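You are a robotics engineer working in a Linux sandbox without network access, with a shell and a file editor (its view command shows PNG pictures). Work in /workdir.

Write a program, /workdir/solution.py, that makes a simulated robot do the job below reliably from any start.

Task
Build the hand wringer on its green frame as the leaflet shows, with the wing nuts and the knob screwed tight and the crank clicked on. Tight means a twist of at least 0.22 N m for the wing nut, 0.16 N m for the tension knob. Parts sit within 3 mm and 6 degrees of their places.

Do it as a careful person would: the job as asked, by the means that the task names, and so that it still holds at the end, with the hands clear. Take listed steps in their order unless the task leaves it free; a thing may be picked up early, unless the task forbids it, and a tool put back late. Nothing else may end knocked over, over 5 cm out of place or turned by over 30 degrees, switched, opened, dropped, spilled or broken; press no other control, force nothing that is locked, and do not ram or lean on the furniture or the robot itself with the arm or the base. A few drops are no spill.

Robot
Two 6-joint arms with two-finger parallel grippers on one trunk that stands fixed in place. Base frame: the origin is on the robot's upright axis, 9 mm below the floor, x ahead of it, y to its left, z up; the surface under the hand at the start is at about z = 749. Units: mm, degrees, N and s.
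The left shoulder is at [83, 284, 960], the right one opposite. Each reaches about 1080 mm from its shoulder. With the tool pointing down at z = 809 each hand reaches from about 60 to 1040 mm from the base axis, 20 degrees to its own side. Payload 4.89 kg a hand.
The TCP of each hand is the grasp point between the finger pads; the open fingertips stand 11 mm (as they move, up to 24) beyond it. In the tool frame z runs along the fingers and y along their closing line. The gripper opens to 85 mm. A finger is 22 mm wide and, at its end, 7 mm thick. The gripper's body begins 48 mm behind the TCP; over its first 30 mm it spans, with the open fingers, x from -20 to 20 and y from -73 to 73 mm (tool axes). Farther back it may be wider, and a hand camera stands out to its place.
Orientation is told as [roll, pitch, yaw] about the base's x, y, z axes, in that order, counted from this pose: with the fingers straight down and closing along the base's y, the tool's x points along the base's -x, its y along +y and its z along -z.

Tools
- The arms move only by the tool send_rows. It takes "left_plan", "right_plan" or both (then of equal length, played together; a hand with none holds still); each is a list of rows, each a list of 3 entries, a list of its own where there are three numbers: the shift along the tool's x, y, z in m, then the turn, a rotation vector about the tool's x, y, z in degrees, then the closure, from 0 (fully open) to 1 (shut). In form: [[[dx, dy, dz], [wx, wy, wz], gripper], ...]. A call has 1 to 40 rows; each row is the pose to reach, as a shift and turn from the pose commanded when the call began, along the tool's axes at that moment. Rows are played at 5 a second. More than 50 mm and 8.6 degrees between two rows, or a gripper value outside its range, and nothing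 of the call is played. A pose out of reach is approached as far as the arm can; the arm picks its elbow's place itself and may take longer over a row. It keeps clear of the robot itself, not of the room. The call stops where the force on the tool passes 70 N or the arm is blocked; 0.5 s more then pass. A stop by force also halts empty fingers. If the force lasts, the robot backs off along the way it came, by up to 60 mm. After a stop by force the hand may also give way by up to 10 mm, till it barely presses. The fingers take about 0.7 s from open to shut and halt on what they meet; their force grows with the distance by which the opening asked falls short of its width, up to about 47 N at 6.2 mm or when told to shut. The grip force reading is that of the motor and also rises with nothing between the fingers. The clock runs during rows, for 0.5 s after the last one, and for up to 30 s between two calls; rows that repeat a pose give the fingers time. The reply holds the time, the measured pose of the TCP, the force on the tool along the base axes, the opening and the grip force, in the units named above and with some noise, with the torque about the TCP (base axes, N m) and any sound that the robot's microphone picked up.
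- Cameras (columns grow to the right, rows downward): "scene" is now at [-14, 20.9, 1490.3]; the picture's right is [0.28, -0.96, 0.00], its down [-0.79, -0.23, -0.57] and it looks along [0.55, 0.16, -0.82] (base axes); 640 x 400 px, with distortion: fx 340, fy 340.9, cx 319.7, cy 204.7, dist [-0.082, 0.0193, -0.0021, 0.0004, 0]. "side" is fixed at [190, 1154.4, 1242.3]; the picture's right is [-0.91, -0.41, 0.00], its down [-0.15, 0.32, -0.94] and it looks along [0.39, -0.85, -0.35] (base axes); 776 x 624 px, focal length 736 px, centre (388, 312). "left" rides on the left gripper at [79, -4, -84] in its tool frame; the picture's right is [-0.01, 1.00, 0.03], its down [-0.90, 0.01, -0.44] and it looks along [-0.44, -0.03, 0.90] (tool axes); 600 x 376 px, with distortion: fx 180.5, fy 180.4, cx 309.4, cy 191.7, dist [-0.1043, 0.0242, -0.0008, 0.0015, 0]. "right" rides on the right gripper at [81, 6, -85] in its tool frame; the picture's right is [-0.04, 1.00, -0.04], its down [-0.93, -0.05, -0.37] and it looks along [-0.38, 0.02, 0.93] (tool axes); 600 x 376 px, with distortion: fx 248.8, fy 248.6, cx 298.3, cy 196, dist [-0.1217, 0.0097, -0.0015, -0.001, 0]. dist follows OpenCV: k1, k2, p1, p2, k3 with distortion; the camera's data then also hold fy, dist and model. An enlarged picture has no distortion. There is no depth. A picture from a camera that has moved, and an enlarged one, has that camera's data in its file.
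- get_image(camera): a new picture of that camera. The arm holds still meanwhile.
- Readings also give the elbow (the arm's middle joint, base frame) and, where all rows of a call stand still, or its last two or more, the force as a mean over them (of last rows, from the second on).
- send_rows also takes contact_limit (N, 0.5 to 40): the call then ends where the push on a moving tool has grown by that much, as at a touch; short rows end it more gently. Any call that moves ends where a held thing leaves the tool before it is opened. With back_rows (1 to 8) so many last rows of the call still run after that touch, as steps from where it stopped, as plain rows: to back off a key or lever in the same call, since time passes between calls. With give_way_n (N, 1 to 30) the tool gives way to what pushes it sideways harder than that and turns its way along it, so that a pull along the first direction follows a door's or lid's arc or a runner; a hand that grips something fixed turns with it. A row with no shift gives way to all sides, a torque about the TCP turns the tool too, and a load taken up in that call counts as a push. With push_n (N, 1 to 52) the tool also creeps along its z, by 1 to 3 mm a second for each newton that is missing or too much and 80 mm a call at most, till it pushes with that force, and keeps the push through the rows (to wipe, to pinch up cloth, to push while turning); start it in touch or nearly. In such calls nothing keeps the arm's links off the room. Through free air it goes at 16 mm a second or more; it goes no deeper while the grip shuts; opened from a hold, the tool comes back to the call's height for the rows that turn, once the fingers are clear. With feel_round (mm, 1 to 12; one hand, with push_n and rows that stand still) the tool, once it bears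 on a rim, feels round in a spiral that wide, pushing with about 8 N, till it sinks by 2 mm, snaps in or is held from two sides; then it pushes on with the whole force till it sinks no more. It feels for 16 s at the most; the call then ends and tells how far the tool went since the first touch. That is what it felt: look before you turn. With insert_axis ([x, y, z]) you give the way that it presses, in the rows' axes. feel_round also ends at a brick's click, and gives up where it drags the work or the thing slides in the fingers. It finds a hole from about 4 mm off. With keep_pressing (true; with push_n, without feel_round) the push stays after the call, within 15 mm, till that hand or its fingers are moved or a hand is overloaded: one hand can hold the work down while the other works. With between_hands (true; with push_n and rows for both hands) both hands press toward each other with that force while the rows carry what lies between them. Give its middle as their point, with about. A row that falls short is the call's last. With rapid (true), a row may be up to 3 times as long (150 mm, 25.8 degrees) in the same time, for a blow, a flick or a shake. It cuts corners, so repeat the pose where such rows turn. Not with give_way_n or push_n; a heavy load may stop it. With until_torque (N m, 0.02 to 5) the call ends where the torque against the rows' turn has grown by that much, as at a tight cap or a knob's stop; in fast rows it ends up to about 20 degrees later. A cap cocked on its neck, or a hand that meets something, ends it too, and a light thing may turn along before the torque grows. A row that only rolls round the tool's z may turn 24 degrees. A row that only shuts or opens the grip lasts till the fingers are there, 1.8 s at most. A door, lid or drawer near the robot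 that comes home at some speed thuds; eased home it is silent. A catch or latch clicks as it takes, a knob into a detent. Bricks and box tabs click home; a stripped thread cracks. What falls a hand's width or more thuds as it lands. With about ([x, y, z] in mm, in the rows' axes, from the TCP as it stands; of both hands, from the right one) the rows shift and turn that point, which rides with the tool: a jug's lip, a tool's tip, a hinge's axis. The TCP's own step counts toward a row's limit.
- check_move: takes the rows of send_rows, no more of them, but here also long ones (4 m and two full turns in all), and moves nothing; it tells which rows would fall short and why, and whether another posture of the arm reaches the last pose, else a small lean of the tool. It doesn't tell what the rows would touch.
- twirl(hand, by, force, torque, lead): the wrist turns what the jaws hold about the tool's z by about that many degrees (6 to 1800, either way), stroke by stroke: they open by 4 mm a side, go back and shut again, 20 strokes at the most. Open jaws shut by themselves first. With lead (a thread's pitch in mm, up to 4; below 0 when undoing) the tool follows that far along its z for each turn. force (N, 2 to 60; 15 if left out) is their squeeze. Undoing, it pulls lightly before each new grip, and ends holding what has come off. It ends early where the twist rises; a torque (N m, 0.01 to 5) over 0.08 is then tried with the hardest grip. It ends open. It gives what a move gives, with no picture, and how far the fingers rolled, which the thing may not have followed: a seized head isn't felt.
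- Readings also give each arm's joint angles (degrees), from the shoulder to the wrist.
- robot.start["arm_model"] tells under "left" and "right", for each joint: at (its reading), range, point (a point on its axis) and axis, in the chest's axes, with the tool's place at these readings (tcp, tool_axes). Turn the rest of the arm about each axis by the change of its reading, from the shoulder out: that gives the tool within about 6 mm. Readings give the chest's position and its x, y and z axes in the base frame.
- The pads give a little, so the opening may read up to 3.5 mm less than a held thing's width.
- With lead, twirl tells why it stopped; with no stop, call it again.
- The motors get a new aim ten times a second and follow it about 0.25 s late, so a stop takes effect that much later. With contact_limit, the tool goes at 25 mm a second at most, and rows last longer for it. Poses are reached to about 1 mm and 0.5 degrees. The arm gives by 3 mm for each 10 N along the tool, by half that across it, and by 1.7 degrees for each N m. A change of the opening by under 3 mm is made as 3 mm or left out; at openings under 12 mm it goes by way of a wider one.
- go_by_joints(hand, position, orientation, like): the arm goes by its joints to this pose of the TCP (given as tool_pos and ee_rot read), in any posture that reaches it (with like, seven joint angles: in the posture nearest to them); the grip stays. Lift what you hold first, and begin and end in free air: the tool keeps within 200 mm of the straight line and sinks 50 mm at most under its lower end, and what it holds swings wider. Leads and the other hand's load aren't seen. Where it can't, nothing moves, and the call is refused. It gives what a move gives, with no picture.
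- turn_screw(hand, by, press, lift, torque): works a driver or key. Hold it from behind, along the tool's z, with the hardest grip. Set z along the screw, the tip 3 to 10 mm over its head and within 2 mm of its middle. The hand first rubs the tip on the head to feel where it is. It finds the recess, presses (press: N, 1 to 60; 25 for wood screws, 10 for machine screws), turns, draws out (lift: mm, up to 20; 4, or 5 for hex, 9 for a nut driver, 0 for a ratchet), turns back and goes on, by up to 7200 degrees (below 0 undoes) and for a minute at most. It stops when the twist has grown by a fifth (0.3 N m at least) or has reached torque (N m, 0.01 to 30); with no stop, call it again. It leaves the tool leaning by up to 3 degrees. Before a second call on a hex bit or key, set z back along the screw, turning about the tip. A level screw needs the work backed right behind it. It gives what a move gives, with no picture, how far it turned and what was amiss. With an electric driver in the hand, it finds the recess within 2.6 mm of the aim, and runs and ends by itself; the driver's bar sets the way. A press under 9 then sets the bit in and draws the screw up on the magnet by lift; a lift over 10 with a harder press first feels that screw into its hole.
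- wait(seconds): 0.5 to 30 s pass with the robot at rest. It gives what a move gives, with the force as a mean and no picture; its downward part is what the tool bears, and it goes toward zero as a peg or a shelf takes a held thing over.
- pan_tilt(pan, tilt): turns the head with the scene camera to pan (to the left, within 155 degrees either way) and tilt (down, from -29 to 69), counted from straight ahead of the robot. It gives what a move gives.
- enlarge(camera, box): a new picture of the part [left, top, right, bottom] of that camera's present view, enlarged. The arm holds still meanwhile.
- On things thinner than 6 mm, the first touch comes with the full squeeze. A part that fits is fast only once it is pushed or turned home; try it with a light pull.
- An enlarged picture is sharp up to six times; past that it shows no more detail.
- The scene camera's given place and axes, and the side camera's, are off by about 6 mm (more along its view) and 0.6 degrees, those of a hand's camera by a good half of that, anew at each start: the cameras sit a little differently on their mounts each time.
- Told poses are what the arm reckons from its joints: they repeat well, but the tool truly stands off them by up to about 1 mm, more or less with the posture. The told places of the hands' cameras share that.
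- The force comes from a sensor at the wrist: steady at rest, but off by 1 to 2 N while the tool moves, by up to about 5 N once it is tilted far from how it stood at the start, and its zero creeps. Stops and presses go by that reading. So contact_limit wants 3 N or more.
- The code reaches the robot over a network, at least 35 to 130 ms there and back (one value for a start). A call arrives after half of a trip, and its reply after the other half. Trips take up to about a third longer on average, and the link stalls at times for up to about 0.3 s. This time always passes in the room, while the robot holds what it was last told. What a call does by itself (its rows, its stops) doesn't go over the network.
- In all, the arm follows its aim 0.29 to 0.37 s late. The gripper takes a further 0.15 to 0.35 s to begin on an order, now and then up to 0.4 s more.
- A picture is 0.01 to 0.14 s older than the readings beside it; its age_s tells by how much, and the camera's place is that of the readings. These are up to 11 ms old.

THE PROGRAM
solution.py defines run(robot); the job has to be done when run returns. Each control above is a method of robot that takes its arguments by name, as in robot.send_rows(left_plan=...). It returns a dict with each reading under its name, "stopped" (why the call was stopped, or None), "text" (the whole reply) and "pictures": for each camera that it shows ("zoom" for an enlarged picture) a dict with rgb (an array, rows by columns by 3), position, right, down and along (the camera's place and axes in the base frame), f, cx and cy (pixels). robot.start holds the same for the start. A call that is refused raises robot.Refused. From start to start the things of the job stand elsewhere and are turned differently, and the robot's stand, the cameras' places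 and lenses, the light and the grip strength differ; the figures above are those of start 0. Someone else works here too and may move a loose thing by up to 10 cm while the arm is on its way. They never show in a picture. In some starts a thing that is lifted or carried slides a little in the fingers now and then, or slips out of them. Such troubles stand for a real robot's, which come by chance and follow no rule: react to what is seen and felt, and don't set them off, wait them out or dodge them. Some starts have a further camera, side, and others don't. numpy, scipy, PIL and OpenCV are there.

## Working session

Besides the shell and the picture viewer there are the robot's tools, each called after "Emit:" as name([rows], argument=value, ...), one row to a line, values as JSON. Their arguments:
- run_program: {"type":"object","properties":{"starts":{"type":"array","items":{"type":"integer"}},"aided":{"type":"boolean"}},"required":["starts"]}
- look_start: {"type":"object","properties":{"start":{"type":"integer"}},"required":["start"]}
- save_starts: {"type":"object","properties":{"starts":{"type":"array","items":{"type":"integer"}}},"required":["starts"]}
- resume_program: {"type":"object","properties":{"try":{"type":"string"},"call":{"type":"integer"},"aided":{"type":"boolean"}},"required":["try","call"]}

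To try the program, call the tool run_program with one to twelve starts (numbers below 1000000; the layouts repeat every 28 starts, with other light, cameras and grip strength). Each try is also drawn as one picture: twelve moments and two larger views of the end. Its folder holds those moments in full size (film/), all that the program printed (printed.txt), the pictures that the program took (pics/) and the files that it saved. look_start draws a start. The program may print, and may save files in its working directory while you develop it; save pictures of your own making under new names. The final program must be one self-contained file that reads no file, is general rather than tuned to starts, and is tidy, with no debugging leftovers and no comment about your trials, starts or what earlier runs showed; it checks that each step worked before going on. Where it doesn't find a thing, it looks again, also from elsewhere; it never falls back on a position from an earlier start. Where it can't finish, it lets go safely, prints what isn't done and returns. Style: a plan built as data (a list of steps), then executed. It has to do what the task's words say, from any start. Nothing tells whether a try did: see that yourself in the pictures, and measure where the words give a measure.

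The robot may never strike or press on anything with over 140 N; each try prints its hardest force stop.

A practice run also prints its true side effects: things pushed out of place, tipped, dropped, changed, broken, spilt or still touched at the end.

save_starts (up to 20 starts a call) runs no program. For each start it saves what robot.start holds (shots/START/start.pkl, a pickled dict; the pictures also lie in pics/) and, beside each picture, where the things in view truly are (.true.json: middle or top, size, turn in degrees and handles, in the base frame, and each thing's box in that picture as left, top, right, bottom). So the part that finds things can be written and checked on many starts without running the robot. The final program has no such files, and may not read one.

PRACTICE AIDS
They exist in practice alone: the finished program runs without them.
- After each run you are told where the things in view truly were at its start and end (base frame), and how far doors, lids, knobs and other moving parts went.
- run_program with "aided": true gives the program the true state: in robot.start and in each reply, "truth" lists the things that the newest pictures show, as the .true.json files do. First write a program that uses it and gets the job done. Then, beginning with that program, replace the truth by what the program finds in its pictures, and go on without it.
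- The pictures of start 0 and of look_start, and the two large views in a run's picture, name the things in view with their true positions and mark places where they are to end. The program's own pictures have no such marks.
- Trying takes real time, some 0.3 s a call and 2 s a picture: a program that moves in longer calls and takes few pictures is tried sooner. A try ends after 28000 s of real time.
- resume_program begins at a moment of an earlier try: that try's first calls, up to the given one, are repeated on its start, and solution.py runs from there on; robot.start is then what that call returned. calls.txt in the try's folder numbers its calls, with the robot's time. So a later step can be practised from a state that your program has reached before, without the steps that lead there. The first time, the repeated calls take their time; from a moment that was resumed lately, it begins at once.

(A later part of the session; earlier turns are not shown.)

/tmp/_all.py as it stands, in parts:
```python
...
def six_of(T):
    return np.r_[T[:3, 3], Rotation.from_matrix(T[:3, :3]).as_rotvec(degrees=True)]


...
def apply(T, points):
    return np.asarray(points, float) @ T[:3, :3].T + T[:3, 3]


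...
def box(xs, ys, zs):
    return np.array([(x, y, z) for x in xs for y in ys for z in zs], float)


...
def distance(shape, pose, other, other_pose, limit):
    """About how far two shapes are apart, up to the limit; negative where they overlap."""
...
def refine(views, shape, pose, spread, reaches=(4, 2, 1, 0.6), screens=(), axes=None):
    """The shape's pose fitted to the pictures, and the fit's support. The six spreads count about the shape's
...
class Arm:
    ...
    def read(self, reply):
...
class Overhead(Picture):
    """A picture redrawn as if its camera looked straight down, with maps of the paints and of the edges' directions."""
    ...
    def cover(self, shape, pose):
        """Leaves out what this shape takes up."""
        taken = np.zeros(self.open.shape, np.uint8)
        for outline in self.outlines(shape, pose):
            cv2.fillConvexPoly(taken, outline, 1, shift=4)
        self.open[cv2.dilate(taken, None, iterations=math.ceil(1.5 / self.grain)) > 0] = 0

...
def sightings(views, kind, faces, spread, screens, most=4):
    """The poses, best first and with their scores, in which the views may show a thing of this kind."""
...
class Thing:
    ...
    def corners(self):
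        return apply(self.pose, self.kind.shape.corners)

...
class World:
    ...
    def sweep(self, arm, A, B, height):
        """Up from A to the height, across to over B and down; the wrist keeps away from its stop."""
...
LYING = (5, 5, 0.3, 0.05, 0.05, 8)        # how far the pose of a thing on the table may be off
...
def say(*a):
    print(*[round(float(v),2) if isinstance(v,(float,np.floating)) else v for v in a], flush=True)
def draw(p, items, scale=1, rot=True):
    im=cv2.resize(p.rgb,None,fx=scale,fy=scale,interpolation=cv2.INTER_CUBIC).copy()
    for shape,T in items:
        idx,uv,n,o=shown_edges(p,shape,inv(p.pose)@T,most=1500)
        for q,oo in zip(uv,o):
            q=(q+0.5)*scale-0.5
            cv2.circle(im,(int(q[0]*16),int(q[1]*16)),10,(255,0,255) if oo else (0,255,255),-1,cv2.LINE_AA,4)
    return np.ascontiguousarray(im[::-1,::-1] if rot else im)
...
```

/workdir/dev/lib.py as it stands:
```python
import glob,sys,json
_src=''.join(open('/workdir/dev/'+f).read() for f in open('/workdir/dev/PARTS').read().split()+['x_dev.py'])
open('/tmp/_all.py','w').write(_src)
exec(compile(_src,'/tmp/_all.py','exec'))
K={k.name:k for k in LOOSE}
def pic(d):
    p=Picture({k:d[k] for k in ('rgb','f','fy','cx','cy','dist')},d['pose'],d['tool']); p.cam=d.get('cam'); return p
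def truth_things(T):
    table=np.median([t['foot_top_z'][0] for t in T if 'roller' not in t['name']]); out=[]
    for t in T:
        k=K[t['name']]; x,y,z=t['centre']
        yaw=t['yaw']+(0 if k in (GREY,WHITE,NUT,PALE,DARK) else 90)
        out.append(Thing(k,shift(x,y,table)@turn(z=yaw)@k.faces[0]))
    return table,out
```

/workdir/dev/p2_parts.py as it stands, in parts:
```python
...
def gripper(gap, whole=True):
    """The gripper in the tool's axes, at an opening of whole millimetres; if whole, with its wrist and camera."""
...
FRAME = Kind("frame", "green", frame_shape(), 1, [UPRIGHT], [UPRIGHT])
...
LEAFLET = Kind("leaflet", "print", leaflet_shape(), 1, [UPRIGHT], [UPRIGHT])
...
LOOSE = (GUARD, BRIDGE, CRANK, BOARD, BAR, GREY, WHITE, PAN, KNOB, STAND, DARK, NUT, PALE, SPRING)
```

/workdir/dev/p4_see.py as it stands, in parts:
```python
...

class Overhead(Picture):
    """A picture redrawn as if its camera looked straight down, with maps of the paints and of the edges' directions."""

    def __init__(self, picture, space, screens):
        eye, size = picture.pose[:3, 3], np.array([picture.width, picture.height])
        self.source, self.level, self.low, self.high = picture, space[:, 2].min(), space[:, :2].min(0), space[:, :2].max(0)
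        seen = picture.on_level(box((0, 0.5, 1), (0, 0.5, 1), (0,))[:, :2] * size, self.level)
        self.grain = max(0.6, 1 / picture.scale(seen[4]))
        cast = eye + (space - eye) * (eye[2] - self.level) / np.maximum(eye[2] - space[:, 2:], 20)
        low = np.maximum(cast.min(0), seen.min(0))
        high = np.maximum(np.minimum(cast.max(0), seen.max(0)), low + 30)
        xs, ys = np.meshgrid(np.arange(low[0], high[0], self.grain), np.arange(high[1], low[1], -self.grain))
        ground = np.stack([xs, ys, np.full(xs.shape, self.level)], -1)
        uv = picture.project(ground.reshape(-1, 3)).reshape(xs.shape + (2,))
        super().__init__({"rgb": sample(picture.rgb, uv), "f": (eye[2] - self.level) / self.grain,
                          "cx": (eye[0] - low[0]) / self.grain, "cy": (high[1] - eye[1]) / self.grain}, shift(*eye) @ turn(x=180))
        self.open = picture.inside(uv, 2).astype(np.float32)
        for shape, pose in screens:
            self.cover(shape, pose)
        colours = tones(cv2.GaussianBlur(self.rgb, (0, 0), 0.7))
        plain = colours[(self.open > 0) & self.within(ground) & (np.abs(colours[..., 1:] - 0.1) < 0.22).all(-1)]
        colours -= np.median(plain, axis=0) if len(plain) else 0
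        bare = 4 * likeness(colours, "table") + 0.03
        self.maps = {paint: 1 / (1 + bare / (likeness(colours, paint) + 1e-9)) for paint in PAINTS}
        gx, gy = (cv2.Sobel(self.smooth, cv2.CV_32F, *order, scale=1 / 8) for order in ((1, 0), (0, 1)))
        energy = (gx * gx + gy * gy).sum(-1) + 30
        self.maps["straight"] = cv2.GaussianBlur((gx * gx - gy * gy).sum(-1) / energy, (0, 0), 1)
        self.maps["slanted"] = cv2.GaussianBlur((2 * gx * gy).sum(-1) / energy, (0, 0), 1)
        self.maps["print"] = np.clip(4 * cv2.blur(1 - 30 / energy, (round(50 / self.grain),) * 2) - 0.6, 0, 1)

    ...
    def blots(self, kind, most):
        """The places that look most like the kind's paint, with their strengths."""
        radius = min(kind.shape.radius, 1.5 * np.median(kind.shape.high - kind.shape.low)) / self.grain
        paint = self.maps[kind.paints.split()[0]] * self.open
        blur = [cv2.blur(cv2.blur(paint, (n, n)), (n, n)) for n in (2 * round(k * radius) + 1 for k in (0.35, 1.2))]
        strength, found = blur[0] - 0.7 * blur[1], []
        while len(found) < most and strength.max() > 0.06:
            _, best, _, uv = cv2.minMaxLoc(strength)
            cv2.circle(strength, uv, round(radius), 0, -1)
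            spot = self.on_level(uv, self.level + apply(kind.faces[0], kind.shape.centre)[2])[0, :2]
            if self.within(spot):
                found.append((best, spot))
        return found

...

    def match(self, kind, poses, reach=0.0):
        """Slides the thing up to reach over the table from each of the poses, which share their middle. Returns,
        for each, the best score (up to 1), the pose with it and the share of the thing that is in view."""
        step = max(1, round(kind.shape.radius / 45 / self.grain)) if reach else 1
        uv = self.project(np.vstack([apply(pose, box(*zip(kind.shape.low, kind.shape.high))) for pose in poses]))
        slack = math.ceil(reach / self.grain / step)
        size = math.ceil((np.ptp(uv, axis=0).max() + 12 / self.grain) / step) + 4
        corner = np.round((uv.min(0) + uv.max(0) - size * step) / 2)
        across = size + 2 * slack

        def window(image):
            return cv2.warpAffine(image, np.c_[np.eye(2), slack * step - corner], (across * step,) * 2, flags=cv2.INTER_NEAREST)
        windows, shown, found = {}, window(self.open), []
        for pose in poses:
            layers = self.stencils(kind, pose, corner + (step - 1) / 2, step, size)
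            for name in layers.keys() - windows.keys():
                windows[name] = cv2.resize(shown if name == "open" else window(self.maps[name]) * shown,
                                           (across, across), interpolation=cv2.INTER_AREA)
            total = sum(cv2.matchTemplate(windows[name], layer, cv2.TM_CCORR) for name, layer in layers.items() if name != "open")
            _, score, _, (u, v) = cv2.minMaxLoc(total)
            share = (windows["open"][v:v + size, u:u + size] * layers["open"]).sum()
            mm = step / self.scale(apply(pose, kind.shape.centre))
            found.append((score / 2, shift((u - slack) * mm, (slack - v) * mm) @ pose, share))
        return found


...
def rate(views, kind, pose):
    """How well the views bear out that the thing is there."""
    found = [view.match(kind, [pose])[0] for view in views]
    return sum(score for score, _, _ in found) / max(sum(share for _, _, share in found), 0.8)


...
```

View /tmp/a.png

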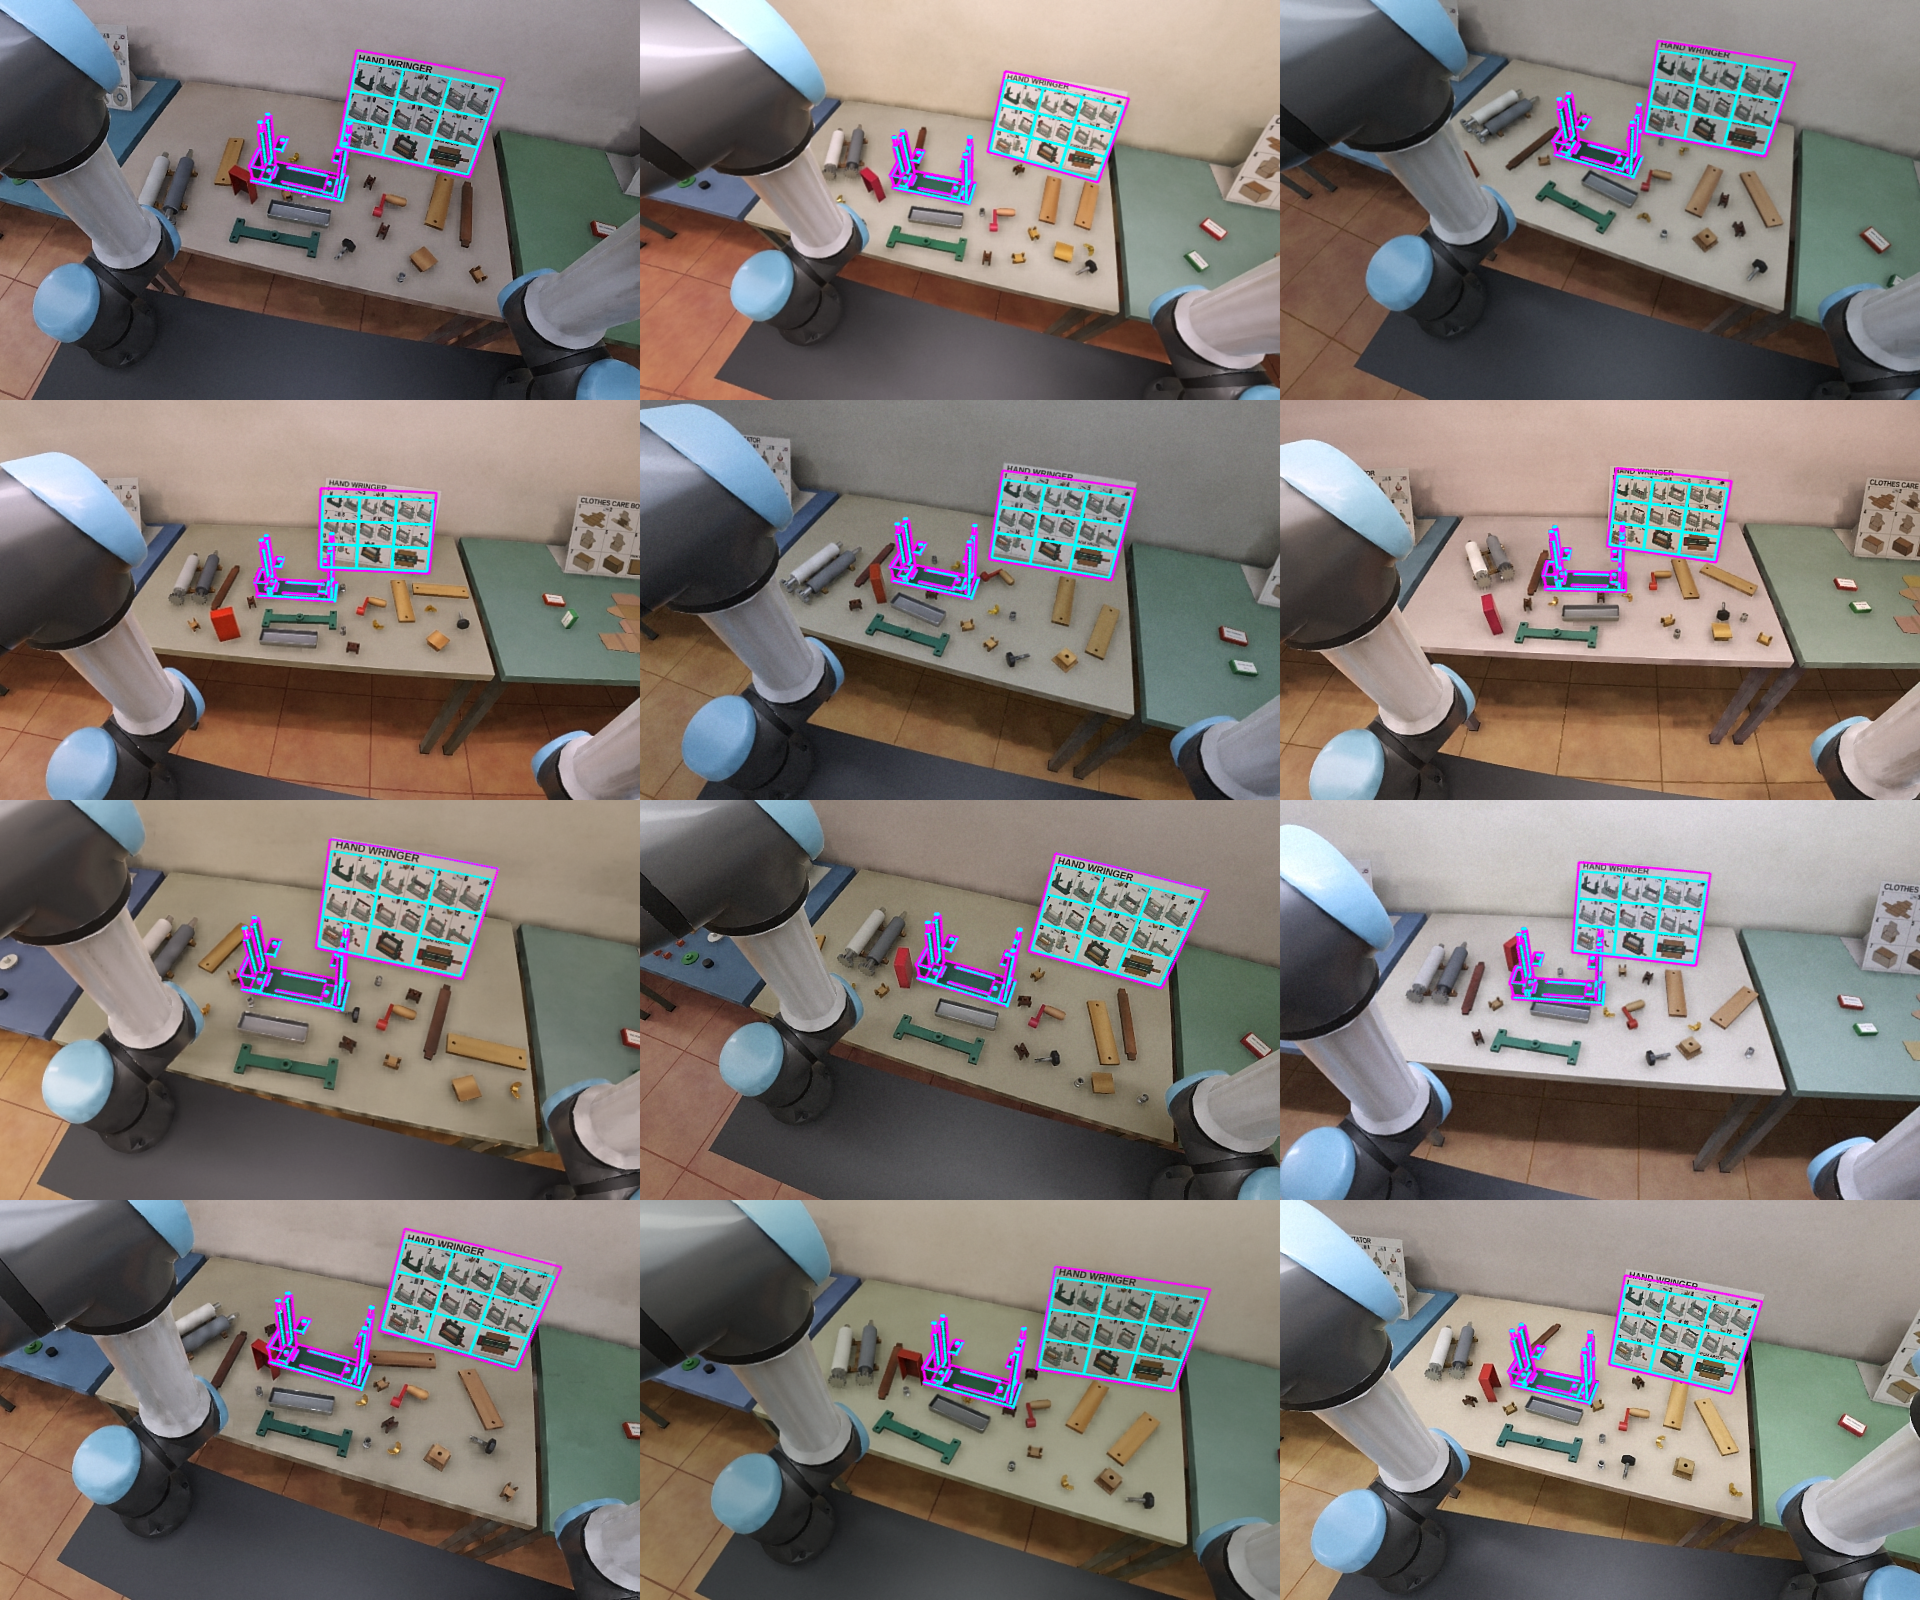

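```bash
cd /workdir/dev; cat > t_see1.py <<'E'
exec(open('lib.py').read())
runs=[f'../runs/017_start{n}' for n in sys.argv[1:]] or sorted(glob.glob('../runs/017_*'))
for run in runs:
    d=pickle.load(open(run+'/sweep.pkl','rb')); table,things=truth_things(d['truth'])
    p=pic(d['pics'][6]); t0=time.time()
    v=Overhead(p,box((350,1150),(-400,600),(table,table+260)),[])
    items=[]; P=[pic(q) for q in d['pics'][:6]]
    for kind in (FRAME,LEAFLET):
        pose=sightings([v],kind,kind.faces,(10,10,.1,.05,.05,5),items)[0][1]
        v.cover(kind.shape,pose)
        pose,sup=refine(P,kind.shape,pose,(15,15,.1,.05,.05,5),(25,15,10,6,4,2),items)
        say(run[-3:],kind.name,sup,six_of(pose))
        items.append((kind.shape,pose))
    fx,fy,_=items[0][1][:3,3]
    rel=np.array([t.corners[:,:2].min(0) for t in things]).min(0)-(fx,fy),np.array([t.corners[:,:2].max(0) for t in things]).max(0)-(fx,fy)
    say('   extent',*rel)
    space=box((fx-400,fx+250),(fy-700,fy+600),(table,table+110))
    V=[Overhead(q,space,items+[(gripper(85,False),q.tool)]) for q in P]
    for kind in LOOSE:
        f=sightings(V,kind,kind.faces,LYING,items,kind.count+2); got=[]; rest=[]
        for score,pose,sup in f:
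            if all(distance(kind.shape,pose,s,T,1)>-3 for s,T in items):
                if len(got)<kind.count:
                    items.append((kind.shape,pose))
                    c=apply(pose,kind.shape.centre)
                    e=min([np.linalg.norm((t.centre-c)[:2]) for t in things if t.kind is kind] or [0])
                    got.append(f'{score:.2f}/{sup:.2f}'+(f' ERR{e:.0f}' if e>8 else ''))
                    for v in V: v.cover(kind.shape,pose)
                else: rest.append(f'{score:.2f}/{sup:.2f}')
        print(f'   {kind.name:20s}',got,'|',rest[:2],'MISSING' if len(got)<kind.count else '')
    say('   time',time.time()-t0)
    ims=[draw(q,items)[:375] for q in P]
    Image.fromarray(np.vstack([np.hstack(ims[i:i+2]) for i in (0,2,4)])).save(f'/tmp/s{run[-3:]}.png')
E
(python3 t_see1.py 101 102 103 104 105 106 > /tmp/o1 &  python3 t_see1.py 107 108 109 110 111 112 > /tmp/o2; wait); cat /tmp/o1 /tmp/o2 > /tmp/o; head -19 /tmp/o; grep -E "frame|leaflet|ERR|MISS|extent|time" /tmp/o
```

```text
101 frame 0.5 [590.25 118.35 736.02  -0.     0.02  -2.34]
101 leaflet 0.73 [ 715.2  -174.33  736.97    0.04   -0.02   -3.83]
   extent [-276.52 -508.77] [131.65 470.11]
   gear guard           ['0.68/0.69'] | ['0.63/0.42', '0.38/0.50'] 
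   top bridge           ['0.33/0.27 ERR666'] | ['0.32/0.17', '0.29/0.21'] 
   crank                ['0.30/0.42'] | ['0.28/0.36', '0.27/0.29'] 
   feed board           ['0.75/0.89', '0.75/0.89'] | ['0.75/0.90', '0.72/0.80'] 
   pressure bar         ['0.75/0.94'] | ['0.75/0.93', '0.35/0.45'] 
   grey roller          ['0.63/0.71'] | ['0.63/0.71', '0.63/0.71'] 
   white roller         ['0.64/0.71'] | ['0.63/0.69', '0.52/0.59'] 
   drip pan             ['0.65/0.74'] | ['0.64/0.70', '0.63/0.68'] 
   tension knob         ['0.31/0.31'] | ['0.29/0.37', '0.19/0.18'] 
   wooden stand         ['0.78/0.99'] | ['0.54/0.68', '0.49/0.52'] 
   dark bearing block   ['0.55/0.68 ERR262', '0.51/0.72'] | ['0.49/0.64', '0.48/0.64'] 
   wing nut             ['0.33/0.51 ERR250', '0.32/0.42 ERR185'] | ['0.31/0.41', '0.30/0.41'] 
   pale bearing block   ['0.39/0.64', '0.36/0.29 ERR242'] | ['0.33/0.30', '0.33/0.35'] 
   coil spring          ['0.48/0.72', '0.37/0.51 ERR160'] | ['0.31/0.45', '0.30/0.32'] 
   time 26.04
102 frame 0.69 [561.9  266.17 737.99   0.02   0.04   0.9 ]
101 frame 0.5 [590.25 118.35 736.02  -0.     0.02  -2.34]
101 leaflet 0.73 [ 715.2  -174.33  736.97    0.04   -0.02   -3.83]
   extent [-276.52 -508.77] [131.65 470.11]
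   top bridge           ['0.33/0.27 ERR666'] | ['0.32/0.17', '0.29/0.21'] 
   dark bearing block   ['0.55/0.68 ERR262', '0.51/0.72'] | ['0.49/0.64', '0.48/0.64'] 
   wing nut             ['0.33/0.51 ERR250', '0.32/0.42 ERR185'] | ['0.31/0.41', '0.30/0.41'] 
   pale bearing block   ['0.39/0.64', '0.36/0.29 ERR242'] | ['0.33/0.30', '0.33/0.35'] 
   coil spring          ['0.48/0.72', '0.37/0.51 ERR160'] | ['0.31/0.45', '0.30/0.32'] 
   time 26.04
102 frame 0.69 [561.9  266.17 737.99   0.02   0.04   0.9 ]
102 leaflet 0.36 [750.23 -83.82 739.02  -0.     0.    -5.21]
   extent [-259.84 -552.62] [284.8  483.53]
   dark bearing block   ['0.41/0.75', '0.39/0.51 ERR678'] | ['0.35/0.34', '0.35/0.52'] 
   wing nut             ['0.41/0.51 ERR223', '0.33/0.49 ERR177'] | ['0.32/0.22', '0.32/0.22'] 
   pale bearing block   ['0.31/0.41 ERR721', '0.29/0.14 ERR178'] | ['0.28/0.14', '0.28/0.34'] 
   coil spring          ['0.34/0.45 ERR509', '0.26/0.64'] | ['0.25/0.27', '0.18/0.33'] 
   time 26.38
103 frame 0.52 [617.58 253.05 745.95   0.    -0.04  -4.1 ]
103 leaflet 0.35 [764.87 -20.55 747.01  -0.     0.    -2.06]
   extent [-267.57 -575.25] [210.01 514.97]
   pressure bar         ['0.48/0.30 ERR651'] | ['0.41/0.28', '0.40/0.28'] 
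   wing nut             ['0.49/0.70', '0.37/0.50 ERR383'] | ['0.34/0.39', '0.33/0.40'] 
   coil spring          ['0.48/0.74', '0.42/0.86 ERR257'] | ['0.34/0.51', '0.29/0.48'] 
   time 27.09
104 frame 0.59 [784.58 262.61 742.96   0.01   0.05   3.74]
104 leaflet 0.69 [958.23  36.56 744.     0.    -0.    -2.8 ]
   extent [-271.08 -576.18] [128.11 471.29]
   feed board           ['0.75/0.80', '0.70/0.76 ERR11'] | ['0.61/0.59', '0.61/0.59'] 
   dark bearing block   ['0.49/0.58 ERR577', '0.44/0.57'] | ['0.39/0.44', '0.38/0.38'] 
   wing nut             ['0.38/0.57', '0.31/0.49 ERR11'] | ['0.31/0.46', '0.30/0.54'] 
   time 29.34
105 frame 0.7 [701.88 240.87 748.05   0.03   0.01  -4.25]
105 leaflet 0.68 [860.68 -98.55 749.01  -0.     0.    -1.96]
   extent [-281.7  -568.03] [141.05 496.71]
   time 27.37
106 frame 0.76 [780.08 193.68 749.09   0.03  -0.01   5.58]
106 leaflet 0.44 [999.03 -45.56 750.     0.    -0.    -4.73]
   extent [-282.01 -563.68] [188.13 500.36]
   wing nut             ['0.50/0.61', '0.46/0.41 ERR153'] | ['0.39/0.57', '0.36/0.54'] 
   time 24.52
107 frame 0.55 [486.79 210.56 736.    -0.    -0.     1.73]
107 leaflet 0.34 [630.71   2.81 737.02  -0.06  -0.02  -3.6 ]
   extent [-270.7  -592.56] [183.62 494.  ]
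   dark bearing block   ['0.47/0.63', '0.43/0.47 ERR313'] | ['0.40/0.50', '0.38/0.38'] 
   wing nut             ['0.37/0.53 ERR120', '0.37/0.43 ERR362'] | ['0.34/0.37', '0.31/0.26'] 
   pale bearing block   ['0.47/0.56 ERR354', '0.41/0.61'] | ['0.40/0.66', '0.35/0.35'] 
   coil spring          ['0.39/0.63', '0.33/0.12 ERR481'] | ['0.32/0.16', '0.32/0.11'] 
   time 25.39
108 frame 0.39 [521.94 149.8  730.98   0.03   0.     0.48]
108 leaflet 0.75 [ 677.8  -212.98  731.94   -0.02    0.02   -2.19]
   extent [-258.88 -516.09] [190.92 565.42]
   gear guard           ['0.78/0.83 ERR9'] | ['0.77/0.81', '0.39/0.34'] 
   top bridge           ['0.64/0.62 ERR8'] | ['0.61/0.66', '0.32/0.23'] 
   pressure bar         ['0.58/0.53 ERR275'] | ['0.54/0.61', '0.44/0.52'] 
   drip pan             ['0.61/0.65 ERR12'] | ['0.59/0.58', '0.59/0.59'] 
   dark bearing block   ['0.45/0.67', '0.43/0.30 ERR405'] | ['0.42/0.24', '0.41/0.62'] 
   pale bearing block   ['0.53/0.74 ERR8', '0.51/0.70'] | ['0.44/0.62', '0.44/0.61'] 
   coil spring          ['0.40/0.53 ERR758', '0.35/0.45 ERR83'] | ['0.34/0.19', '0.32/0.21'] 
   time 24.74
109 frame 0.66 [737.11 228.96 740.04  -0.01  -0.05   6.15]
109 leaflet 0.65 [935.54  33.39 740.99  -0.01  -0.01   2.69]
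   extent [-258.01 -595.01] [157.08 481.1 ]
   pressure bar         ['0.31/0.29 ERR524'] | ['0.14/0.30', '0.11/0.25'] 
   white roller         ['0.32/0.44 ERR461'] | ['0.30/0.40', '0.25/0.34'] 
   drip pan             ['0.28/0.26 ERR584'] | ['0.26/0.39', '0.26/0.40'] 
   coil spring          ['0.37/0.59', '0.32/0.44 ERR178'] | ['0.27/0.42', '0.21/0.59'] 
   time 27.5
110 frame 0.49 [567.56 220.9  733.02   0.     0.03   0.78]
110 leaflet 0.71 [ 758.71 -115.24  734.09   -0.02    0.03    2.  ]
   extent [-266.49 -547.04] [151.17 543.52]
   gear guard           ['0.40/0.47 ERR584'] | ['0.35/0.41', '0.34/0.29'] 
   top bridge           ['0.38/0.34 ERR624'] | ['0.38/0.34', '0.36/0.22'] 
   pressure bar         ['0.41/0.48 ERR258'] | ['0.33/0.19', '0.26/0.19'] 
   dark bearing block   ['0.45/0.41 ERR405', '0.42/0.52'] | ['0.41/0.53', '0.41/0.69'] 
   time 25.95
111 frame 0.59 [598.7  197.03 737.03   0.03   0.03  -0.3 ]
111 leaflet 0.72 [ 753.52 -171.26  738.01    0.      0.01    6.85]
   extent [-273.45 -536.04] [144.88 493.47]
   top bridge           ['0.38/0.33 ERR740'] | ['0.38/0.32', '0.33/0.26'] 
   pressure bar         ['0.63/0.61 ERR21'] | ['0.37/0.42', '0.33/0.42'] 
   dark bearing block   ['0.45/0.68 ERR270', '0.44/0.60 ERR136'] | ['0.43/0.51', '0.42/0.28'] 
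   wing nut             ['0.39/0.70', '0.30/0.40 ERR347'] | ['0.26/0.38', '0.26/0.45'] 
   pale bearing block   ['0.36/0.33 ERR163', '0.36/0.33 ERR163'] | ['0.33/0.61', '0.32/0.35'] 
   coil spring          ['0.46/0.58', '0.37/0.80 ERR333'] | ['0.37/0.44', '0.22/0.32'] 
   time 26.34
112 frame 0.67 [621.79 218.61 748.98  -0.02   0.05  -6.52]
112 leaflet 0.84 [ 718.34 -140.    750.06    0.01    0.     -9.59]
   extent [-309.26 -549.65] [299.39 489.28]
   time 25.96
```

View /tmp/s101.png

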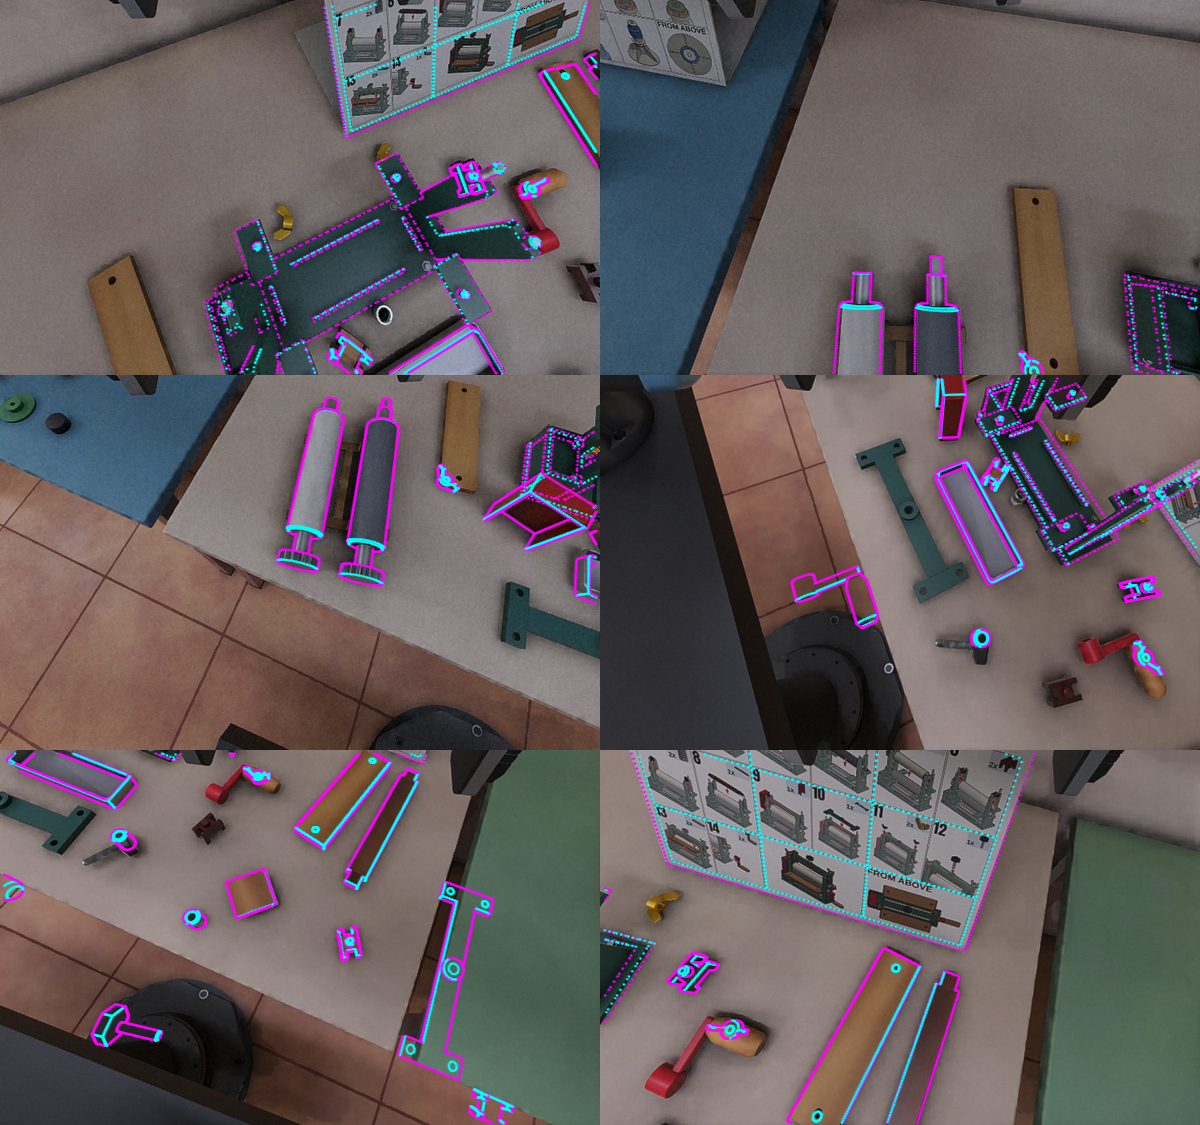

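```bash
cd /workdir/dev; python3 - <<'E'
s=open('p4_see.py').read()
s=s.replace('''        gx, gy = (cv2''','''        self.top = table_top((self.open > 0) & (bare > 0.3), round(12 / self.grain))
        gx, gy = (cv2''')
s=s.replace('''class Overhead(Picture):''','''def table_top(bare, least):
    """The convex hull of the largest patch of bare table that is at least so wide."""
    patches = cv2.morphologyEx(cv2.medianBlur(bare.astype(np.uint8), 5), cv2.MORPH_OPEN, np.ones((least, least)))
    outlines = cv2.findContours(patches, cv2.RETR_EXTERNAL, cv2.CHAIN_APPROX_SIMPLE)[0]
    top = np.zeros(bare.shape, np.float32)
    return cv2.fillConvexPoly(top, cv2.convexHull(max(outlines, key=cv2.contourArea)), 1) if outlines else top


class Overhead(Picture):''')
s=s.replace("self.maps[kind.paints.split()[0]] * self.open","self.maps[kind.paints.split()[0]] * self.open * self.top")
s=s.replace("step = max(1, round(kind.shape.radius / 45 / self.grain)) if reach else 1","step = max(1, round(min(kind.shape.radius / 45, reach / 10) / self.grain))")
s=s.replace("def match(self, kind, poses, reach=0.0)","def match(self, kind, poses, reach)")
s=s.replace("view.match(kind, [pose])[0]","view.match(kind, [pose], 2.5)[0]")
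open('p4_see.py','w').write(s)
s=open('t_see1.py').read()
s=s.replace("distance(kind.shape,pose,s,T,1)>-3 for","distance(kind.shape,pose,s,T,1)>-3 and np.linalg.norm(apply(pose,kind.shape.centre)-apply(T,s.centre))>15 for")
s=s.replace("fx+250","fx+330")
open('t_see1.py','w').write(s)
E
cat > see1.sh <<'E'
(python3 t_see1.py 101 102 103 104 105 106 > /tmp/o1 &  python3 t_see1.py 107 108 109 110 111 112 > /tmp/o2; wait); cat /tmp/o1 /tmp/o2 > /tmp/o; grep -E "frame|ERR[0-9]*[2-9][0-9]|ERR1[0-9][0-9]|MISS|time" /tmp/o
E
bash see1.sh; grep -E "knob|crank|stand" /tmp/o | sort
```

```text
101 frame 0.5 [590.25 118.35 736.02  -0.     0.02  -2.34]
   dark bearing block   ['0.56/0.72', '0.55/0.68 ERR262'] | ['0.52/0.64', '0.50/0.64'] 
   pale bearing block   ['0.47/0.64', '0.35/0.47 ERR366'] | ['0.29/0.48'] 
   time 26.96
102 frame 0.69 [561.9  266.17 737.99   0.02   0.04   0.9 ]
   feed board           ['0.81/0.90'] | [] MISSING
   dark bearing block   ['0.51/0.75', '0.40/0.51 ERR678'] | ['0.38/0.37', '0.37/0.52'] 
   wing nut             ['0.44/0.51 ERR223', '0.39/0.49 ERR177'] | ['0.36/0.49', '0.35/0.22'] 
   pale bearing block   ['0.32/0.34 ERR119', '0.29/0.14 ERR180'] | ['0.26/0.13'] 
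   time 26.69
103 frame 0.52 [617.58 253.05 745.95   0.    -0.04  -4.1 ]
   dark bearing block   ['0.55/0.68', '0.51/0.43 ERR566'] | ['0.50/0.59', '0.50/0.59'] 
   pale bearing block   ['0.54/0.77'] | [] MISSING
   time 26.66
104 frame 0.59 [784.57 262.6  742.96   0.01   0.04   3.74]
   dark bearing block   ['0.53/0.57', '0.40/0.68 ERR122'] | ['0.39/0.38', '0.37/0.28'] 
   pale bearing block   ['0.57/0.62', '0.34/0.30 ERR183'] | ['0.28/0.33', '0.12/0.10'] 
   time 28.28
105 frame 0.7 [701.88 240.88 748.05   0.03   0.01  -4.25]
   time 27.69
106 frame 0.76 [780.08 193.67 749.09   0.02  -0.02   5.58]
   time 25.89
107 frame 0.55 [486.79 210.56 736.    -0.    -0.     1.73]
   time 25.27
108 frame 0.39 [521.94 149.8  730.98   0.03   0.     0.48]
   time 26.38
109 frame 0.66 [737.11 228.96 740.03  -0.01  -0.05   6.15]
   feed board           ['0.86/0.98', '0.27/0.32 ERR162'] | [] 
   wing nut             ['0.64/0.63', '0.40/0.55 ERR334'] | ['0.37/0.46', '0.33/0.38'] 
   pale bearing block   ['0.56/0.83', '0.41/0.40 ERR162'] | ['0.38/0.34'] 
   time 27.95
110 frame 0.5 [567.56 220.84 733.02   0.     0.03   0.77]
   gear guard           ['0.21/0.31 ERR619'] | ['0.17/0.20', '0.13/0.25'] 
   feed board           ['0.74/0.74', '0.27/0.32 ERR245'] | ['0.19/0.28'] 
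   dark bearing block   ['0.49/0.52 ERR120', '0.49/0.52'] | ['0.45/0.57', '0.45/0.68'] 
   pale bearing block   ['0.40/0.28 ERR198', '0.32/0.20 ERR279'] | ['0.32/0.12', '0.32/0.12'] 
   time 27.29
111 frame 0.59 [598.7  197.03 737.03   0.03   0.03  -0.3 ]
   feed board           ['0.80/0.79'] | [] MISSING
   dark bearing block   ['0.52/0.60 ERR136', '0.50/0.67'] | ['0.47/0.68', '0.42/0.28'] 
   wing nut             ['0.46/0.70', '0.30/0.35 ERR346'] | ['0.30/0.38', '0.29/0.43'] 
   pale bearing block   ['0.39/0.33 ERR163', '0.34/0.61'] | ['0.31/0.33', '0.30/0.15'] 
   time 28.16
112 frame 0.67 [621.79 218.61 748.98  -0.02   0.05  -6.52]
   time 26.85
   crank                ['0.27/0.21'] | ['0.26/0.33', '0.25/0.23'] 
   crank                ['0.28/0.24'] | ['0.27/0.29', '0.20/0.22'] 
   crank                ['0.31/0.38'] | ['0.26/0.26', '0.26/0.23'] 
   crank                ['0.53/0.54'] | ['0.27/0.30', '0.27/0.27'] 
   crank                ['0.54/0.60'] | ['0.24/0.28', '0.18/0.22'] 
   crank                ['0.58/0.51'] | ['0.30/0.35', '0.28/0.28'] 
   crank                ['0.59/0.56'] | ['0.25/0.30', '0.25/0.25'] 
   crank                ['0.60/0.56'] | ['0.31/0.27', '0.30/0.23'] 
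   crank                ['0.63/0.61'] | ['0.27/0.27', '0.27/0.22'] 
   crank                ['0.69/0.66'] | ['0.30/0.29', '0.25/0.26'] 
   crank                ['0.70/0.68'] | ['0.24/0.31', '0.23/0.40'] 
   crank                ['0.74/0.79'] | ['0.29/0.26', '0.26/0.26'] 
   tension knob         ['0.34/0.50'] | ['0.26/0.16', '0.23/0.49'] 
   tension knob         ['0.50/0.67'] | ['0.27/0.38', '0.27/0.42'] 
   tension knob         ['0.50/0.88'] | ['0.26/0.62', '0.25/0.46'] 
   tension knob         ['0.51/0.73'] | ['0.24/0.36'] 
   tension knob         ['0.55/0.65'] | ['0.31/0.22', '0.30/0.44'] 
   tension knob         ['0.56/0.59'] | ['0.25/0.35', '0.19/0.16'] 
   tension knob         ['0.56/0.76'] | ['0.27/0.40'] 
   tension knob         ['0.57/0.81'] | ['0.19/0.42', '0.13/0.34'] 
   tension knob         ['0.58/0.89'] | ['0.31/0.37', '0.15/0.34'] 
   tension knob         ['0.60/0.91'] | ['0.34/0.51', '0.29/0.32'] 
   tension knob         ['0.61/0.91'] | ['0.19/0.32', '0.16/0.35'] 
   tension knob         ['0.66/0.75'] | ['0.15/0.40', '0.14/0.33'] 
   wooden stand         ['0.41/0.34'] | ['0.37/0.28', '0.34/0.33'] 
   wooden stand         ['0.45/0.28'] | ['0.44/0.31', '0.29/0.36'] 
   wooden stand         ['0.55/0.60'] | ['0.29/0.26', '0.28/0.34'] 
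   wooden stand         ['0.57/0.53'] | ['0.50/0.36', '0.49/0.35'] 
   wooden stand         ['0.64/0.52'] | ['0.35/0.30', '0.25/0.26'] 
   wooden stand         ['0.69/0.68'] | ['0.28/0.32', '0.27/0.18'] 
   wooden stand         ['0.69/0.81'] | ['0.28/0.25', '0.26/0.14'] 
   wooden stand         ['0.72/0.85'] | ['0.33/0.42', '0.30/0.28'] 
   wooden stand         ['0.75/0.83'] | ['0.45/0.38', '0.44/0.32'] 
   wooden stand         ['0.76/0.93'] | ['0.26/0.27', '0.26/0.26'] 
   wooden stand         ['0.76/1.00'] | ['0.24/0.22', '0.22/0.29'] 
   wooden stand         ['0.78/0.99'] | ['0.28/0.24', '0.24/0.39'] 
```

```bash
cd /workdir/dev; cat > t_maps.py <<'E'
exec(open('lib.py').read())
d=pickle.load(open(f'../runs/017_start{sys.argv[1]}/sweep.pkl','rb')); table,things=truth_things(d['truth'])
fx,fy=560,240
space=box((fx-400,fx+330),(fy-700,fy+600),(table,table+110))
rows=[]
for k in map(int,sys.argv[2:]):
    q=pic(d['pics'][k]); v=Overhead(q,space,[(gripper(85,False),q.tool)])
    m=v.maps
    a=(v.rgb*(0.4+0.6*v.top*v.open)[...,None]).astype(np.uint8)
    b=(np.dstack([m['red'],m['brass'],m['steel']])*255).astype(np.uint8); c=(np.dstack([m['brown'],m['wood'],m['black']])*255).astype(np.uint8)
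    r=np.hstack([np.rot90(x) for x in (a,b,c)]); rows.append(cv2.resize(r,(1800,int(r.shape[0]*1800/r.shape[1]))))
Image.fromarray(np.vstack(rows)).save('/tmp/a.png')
E
python3 t_maps.py 110 2 3 4
```

```text
(no output)
```

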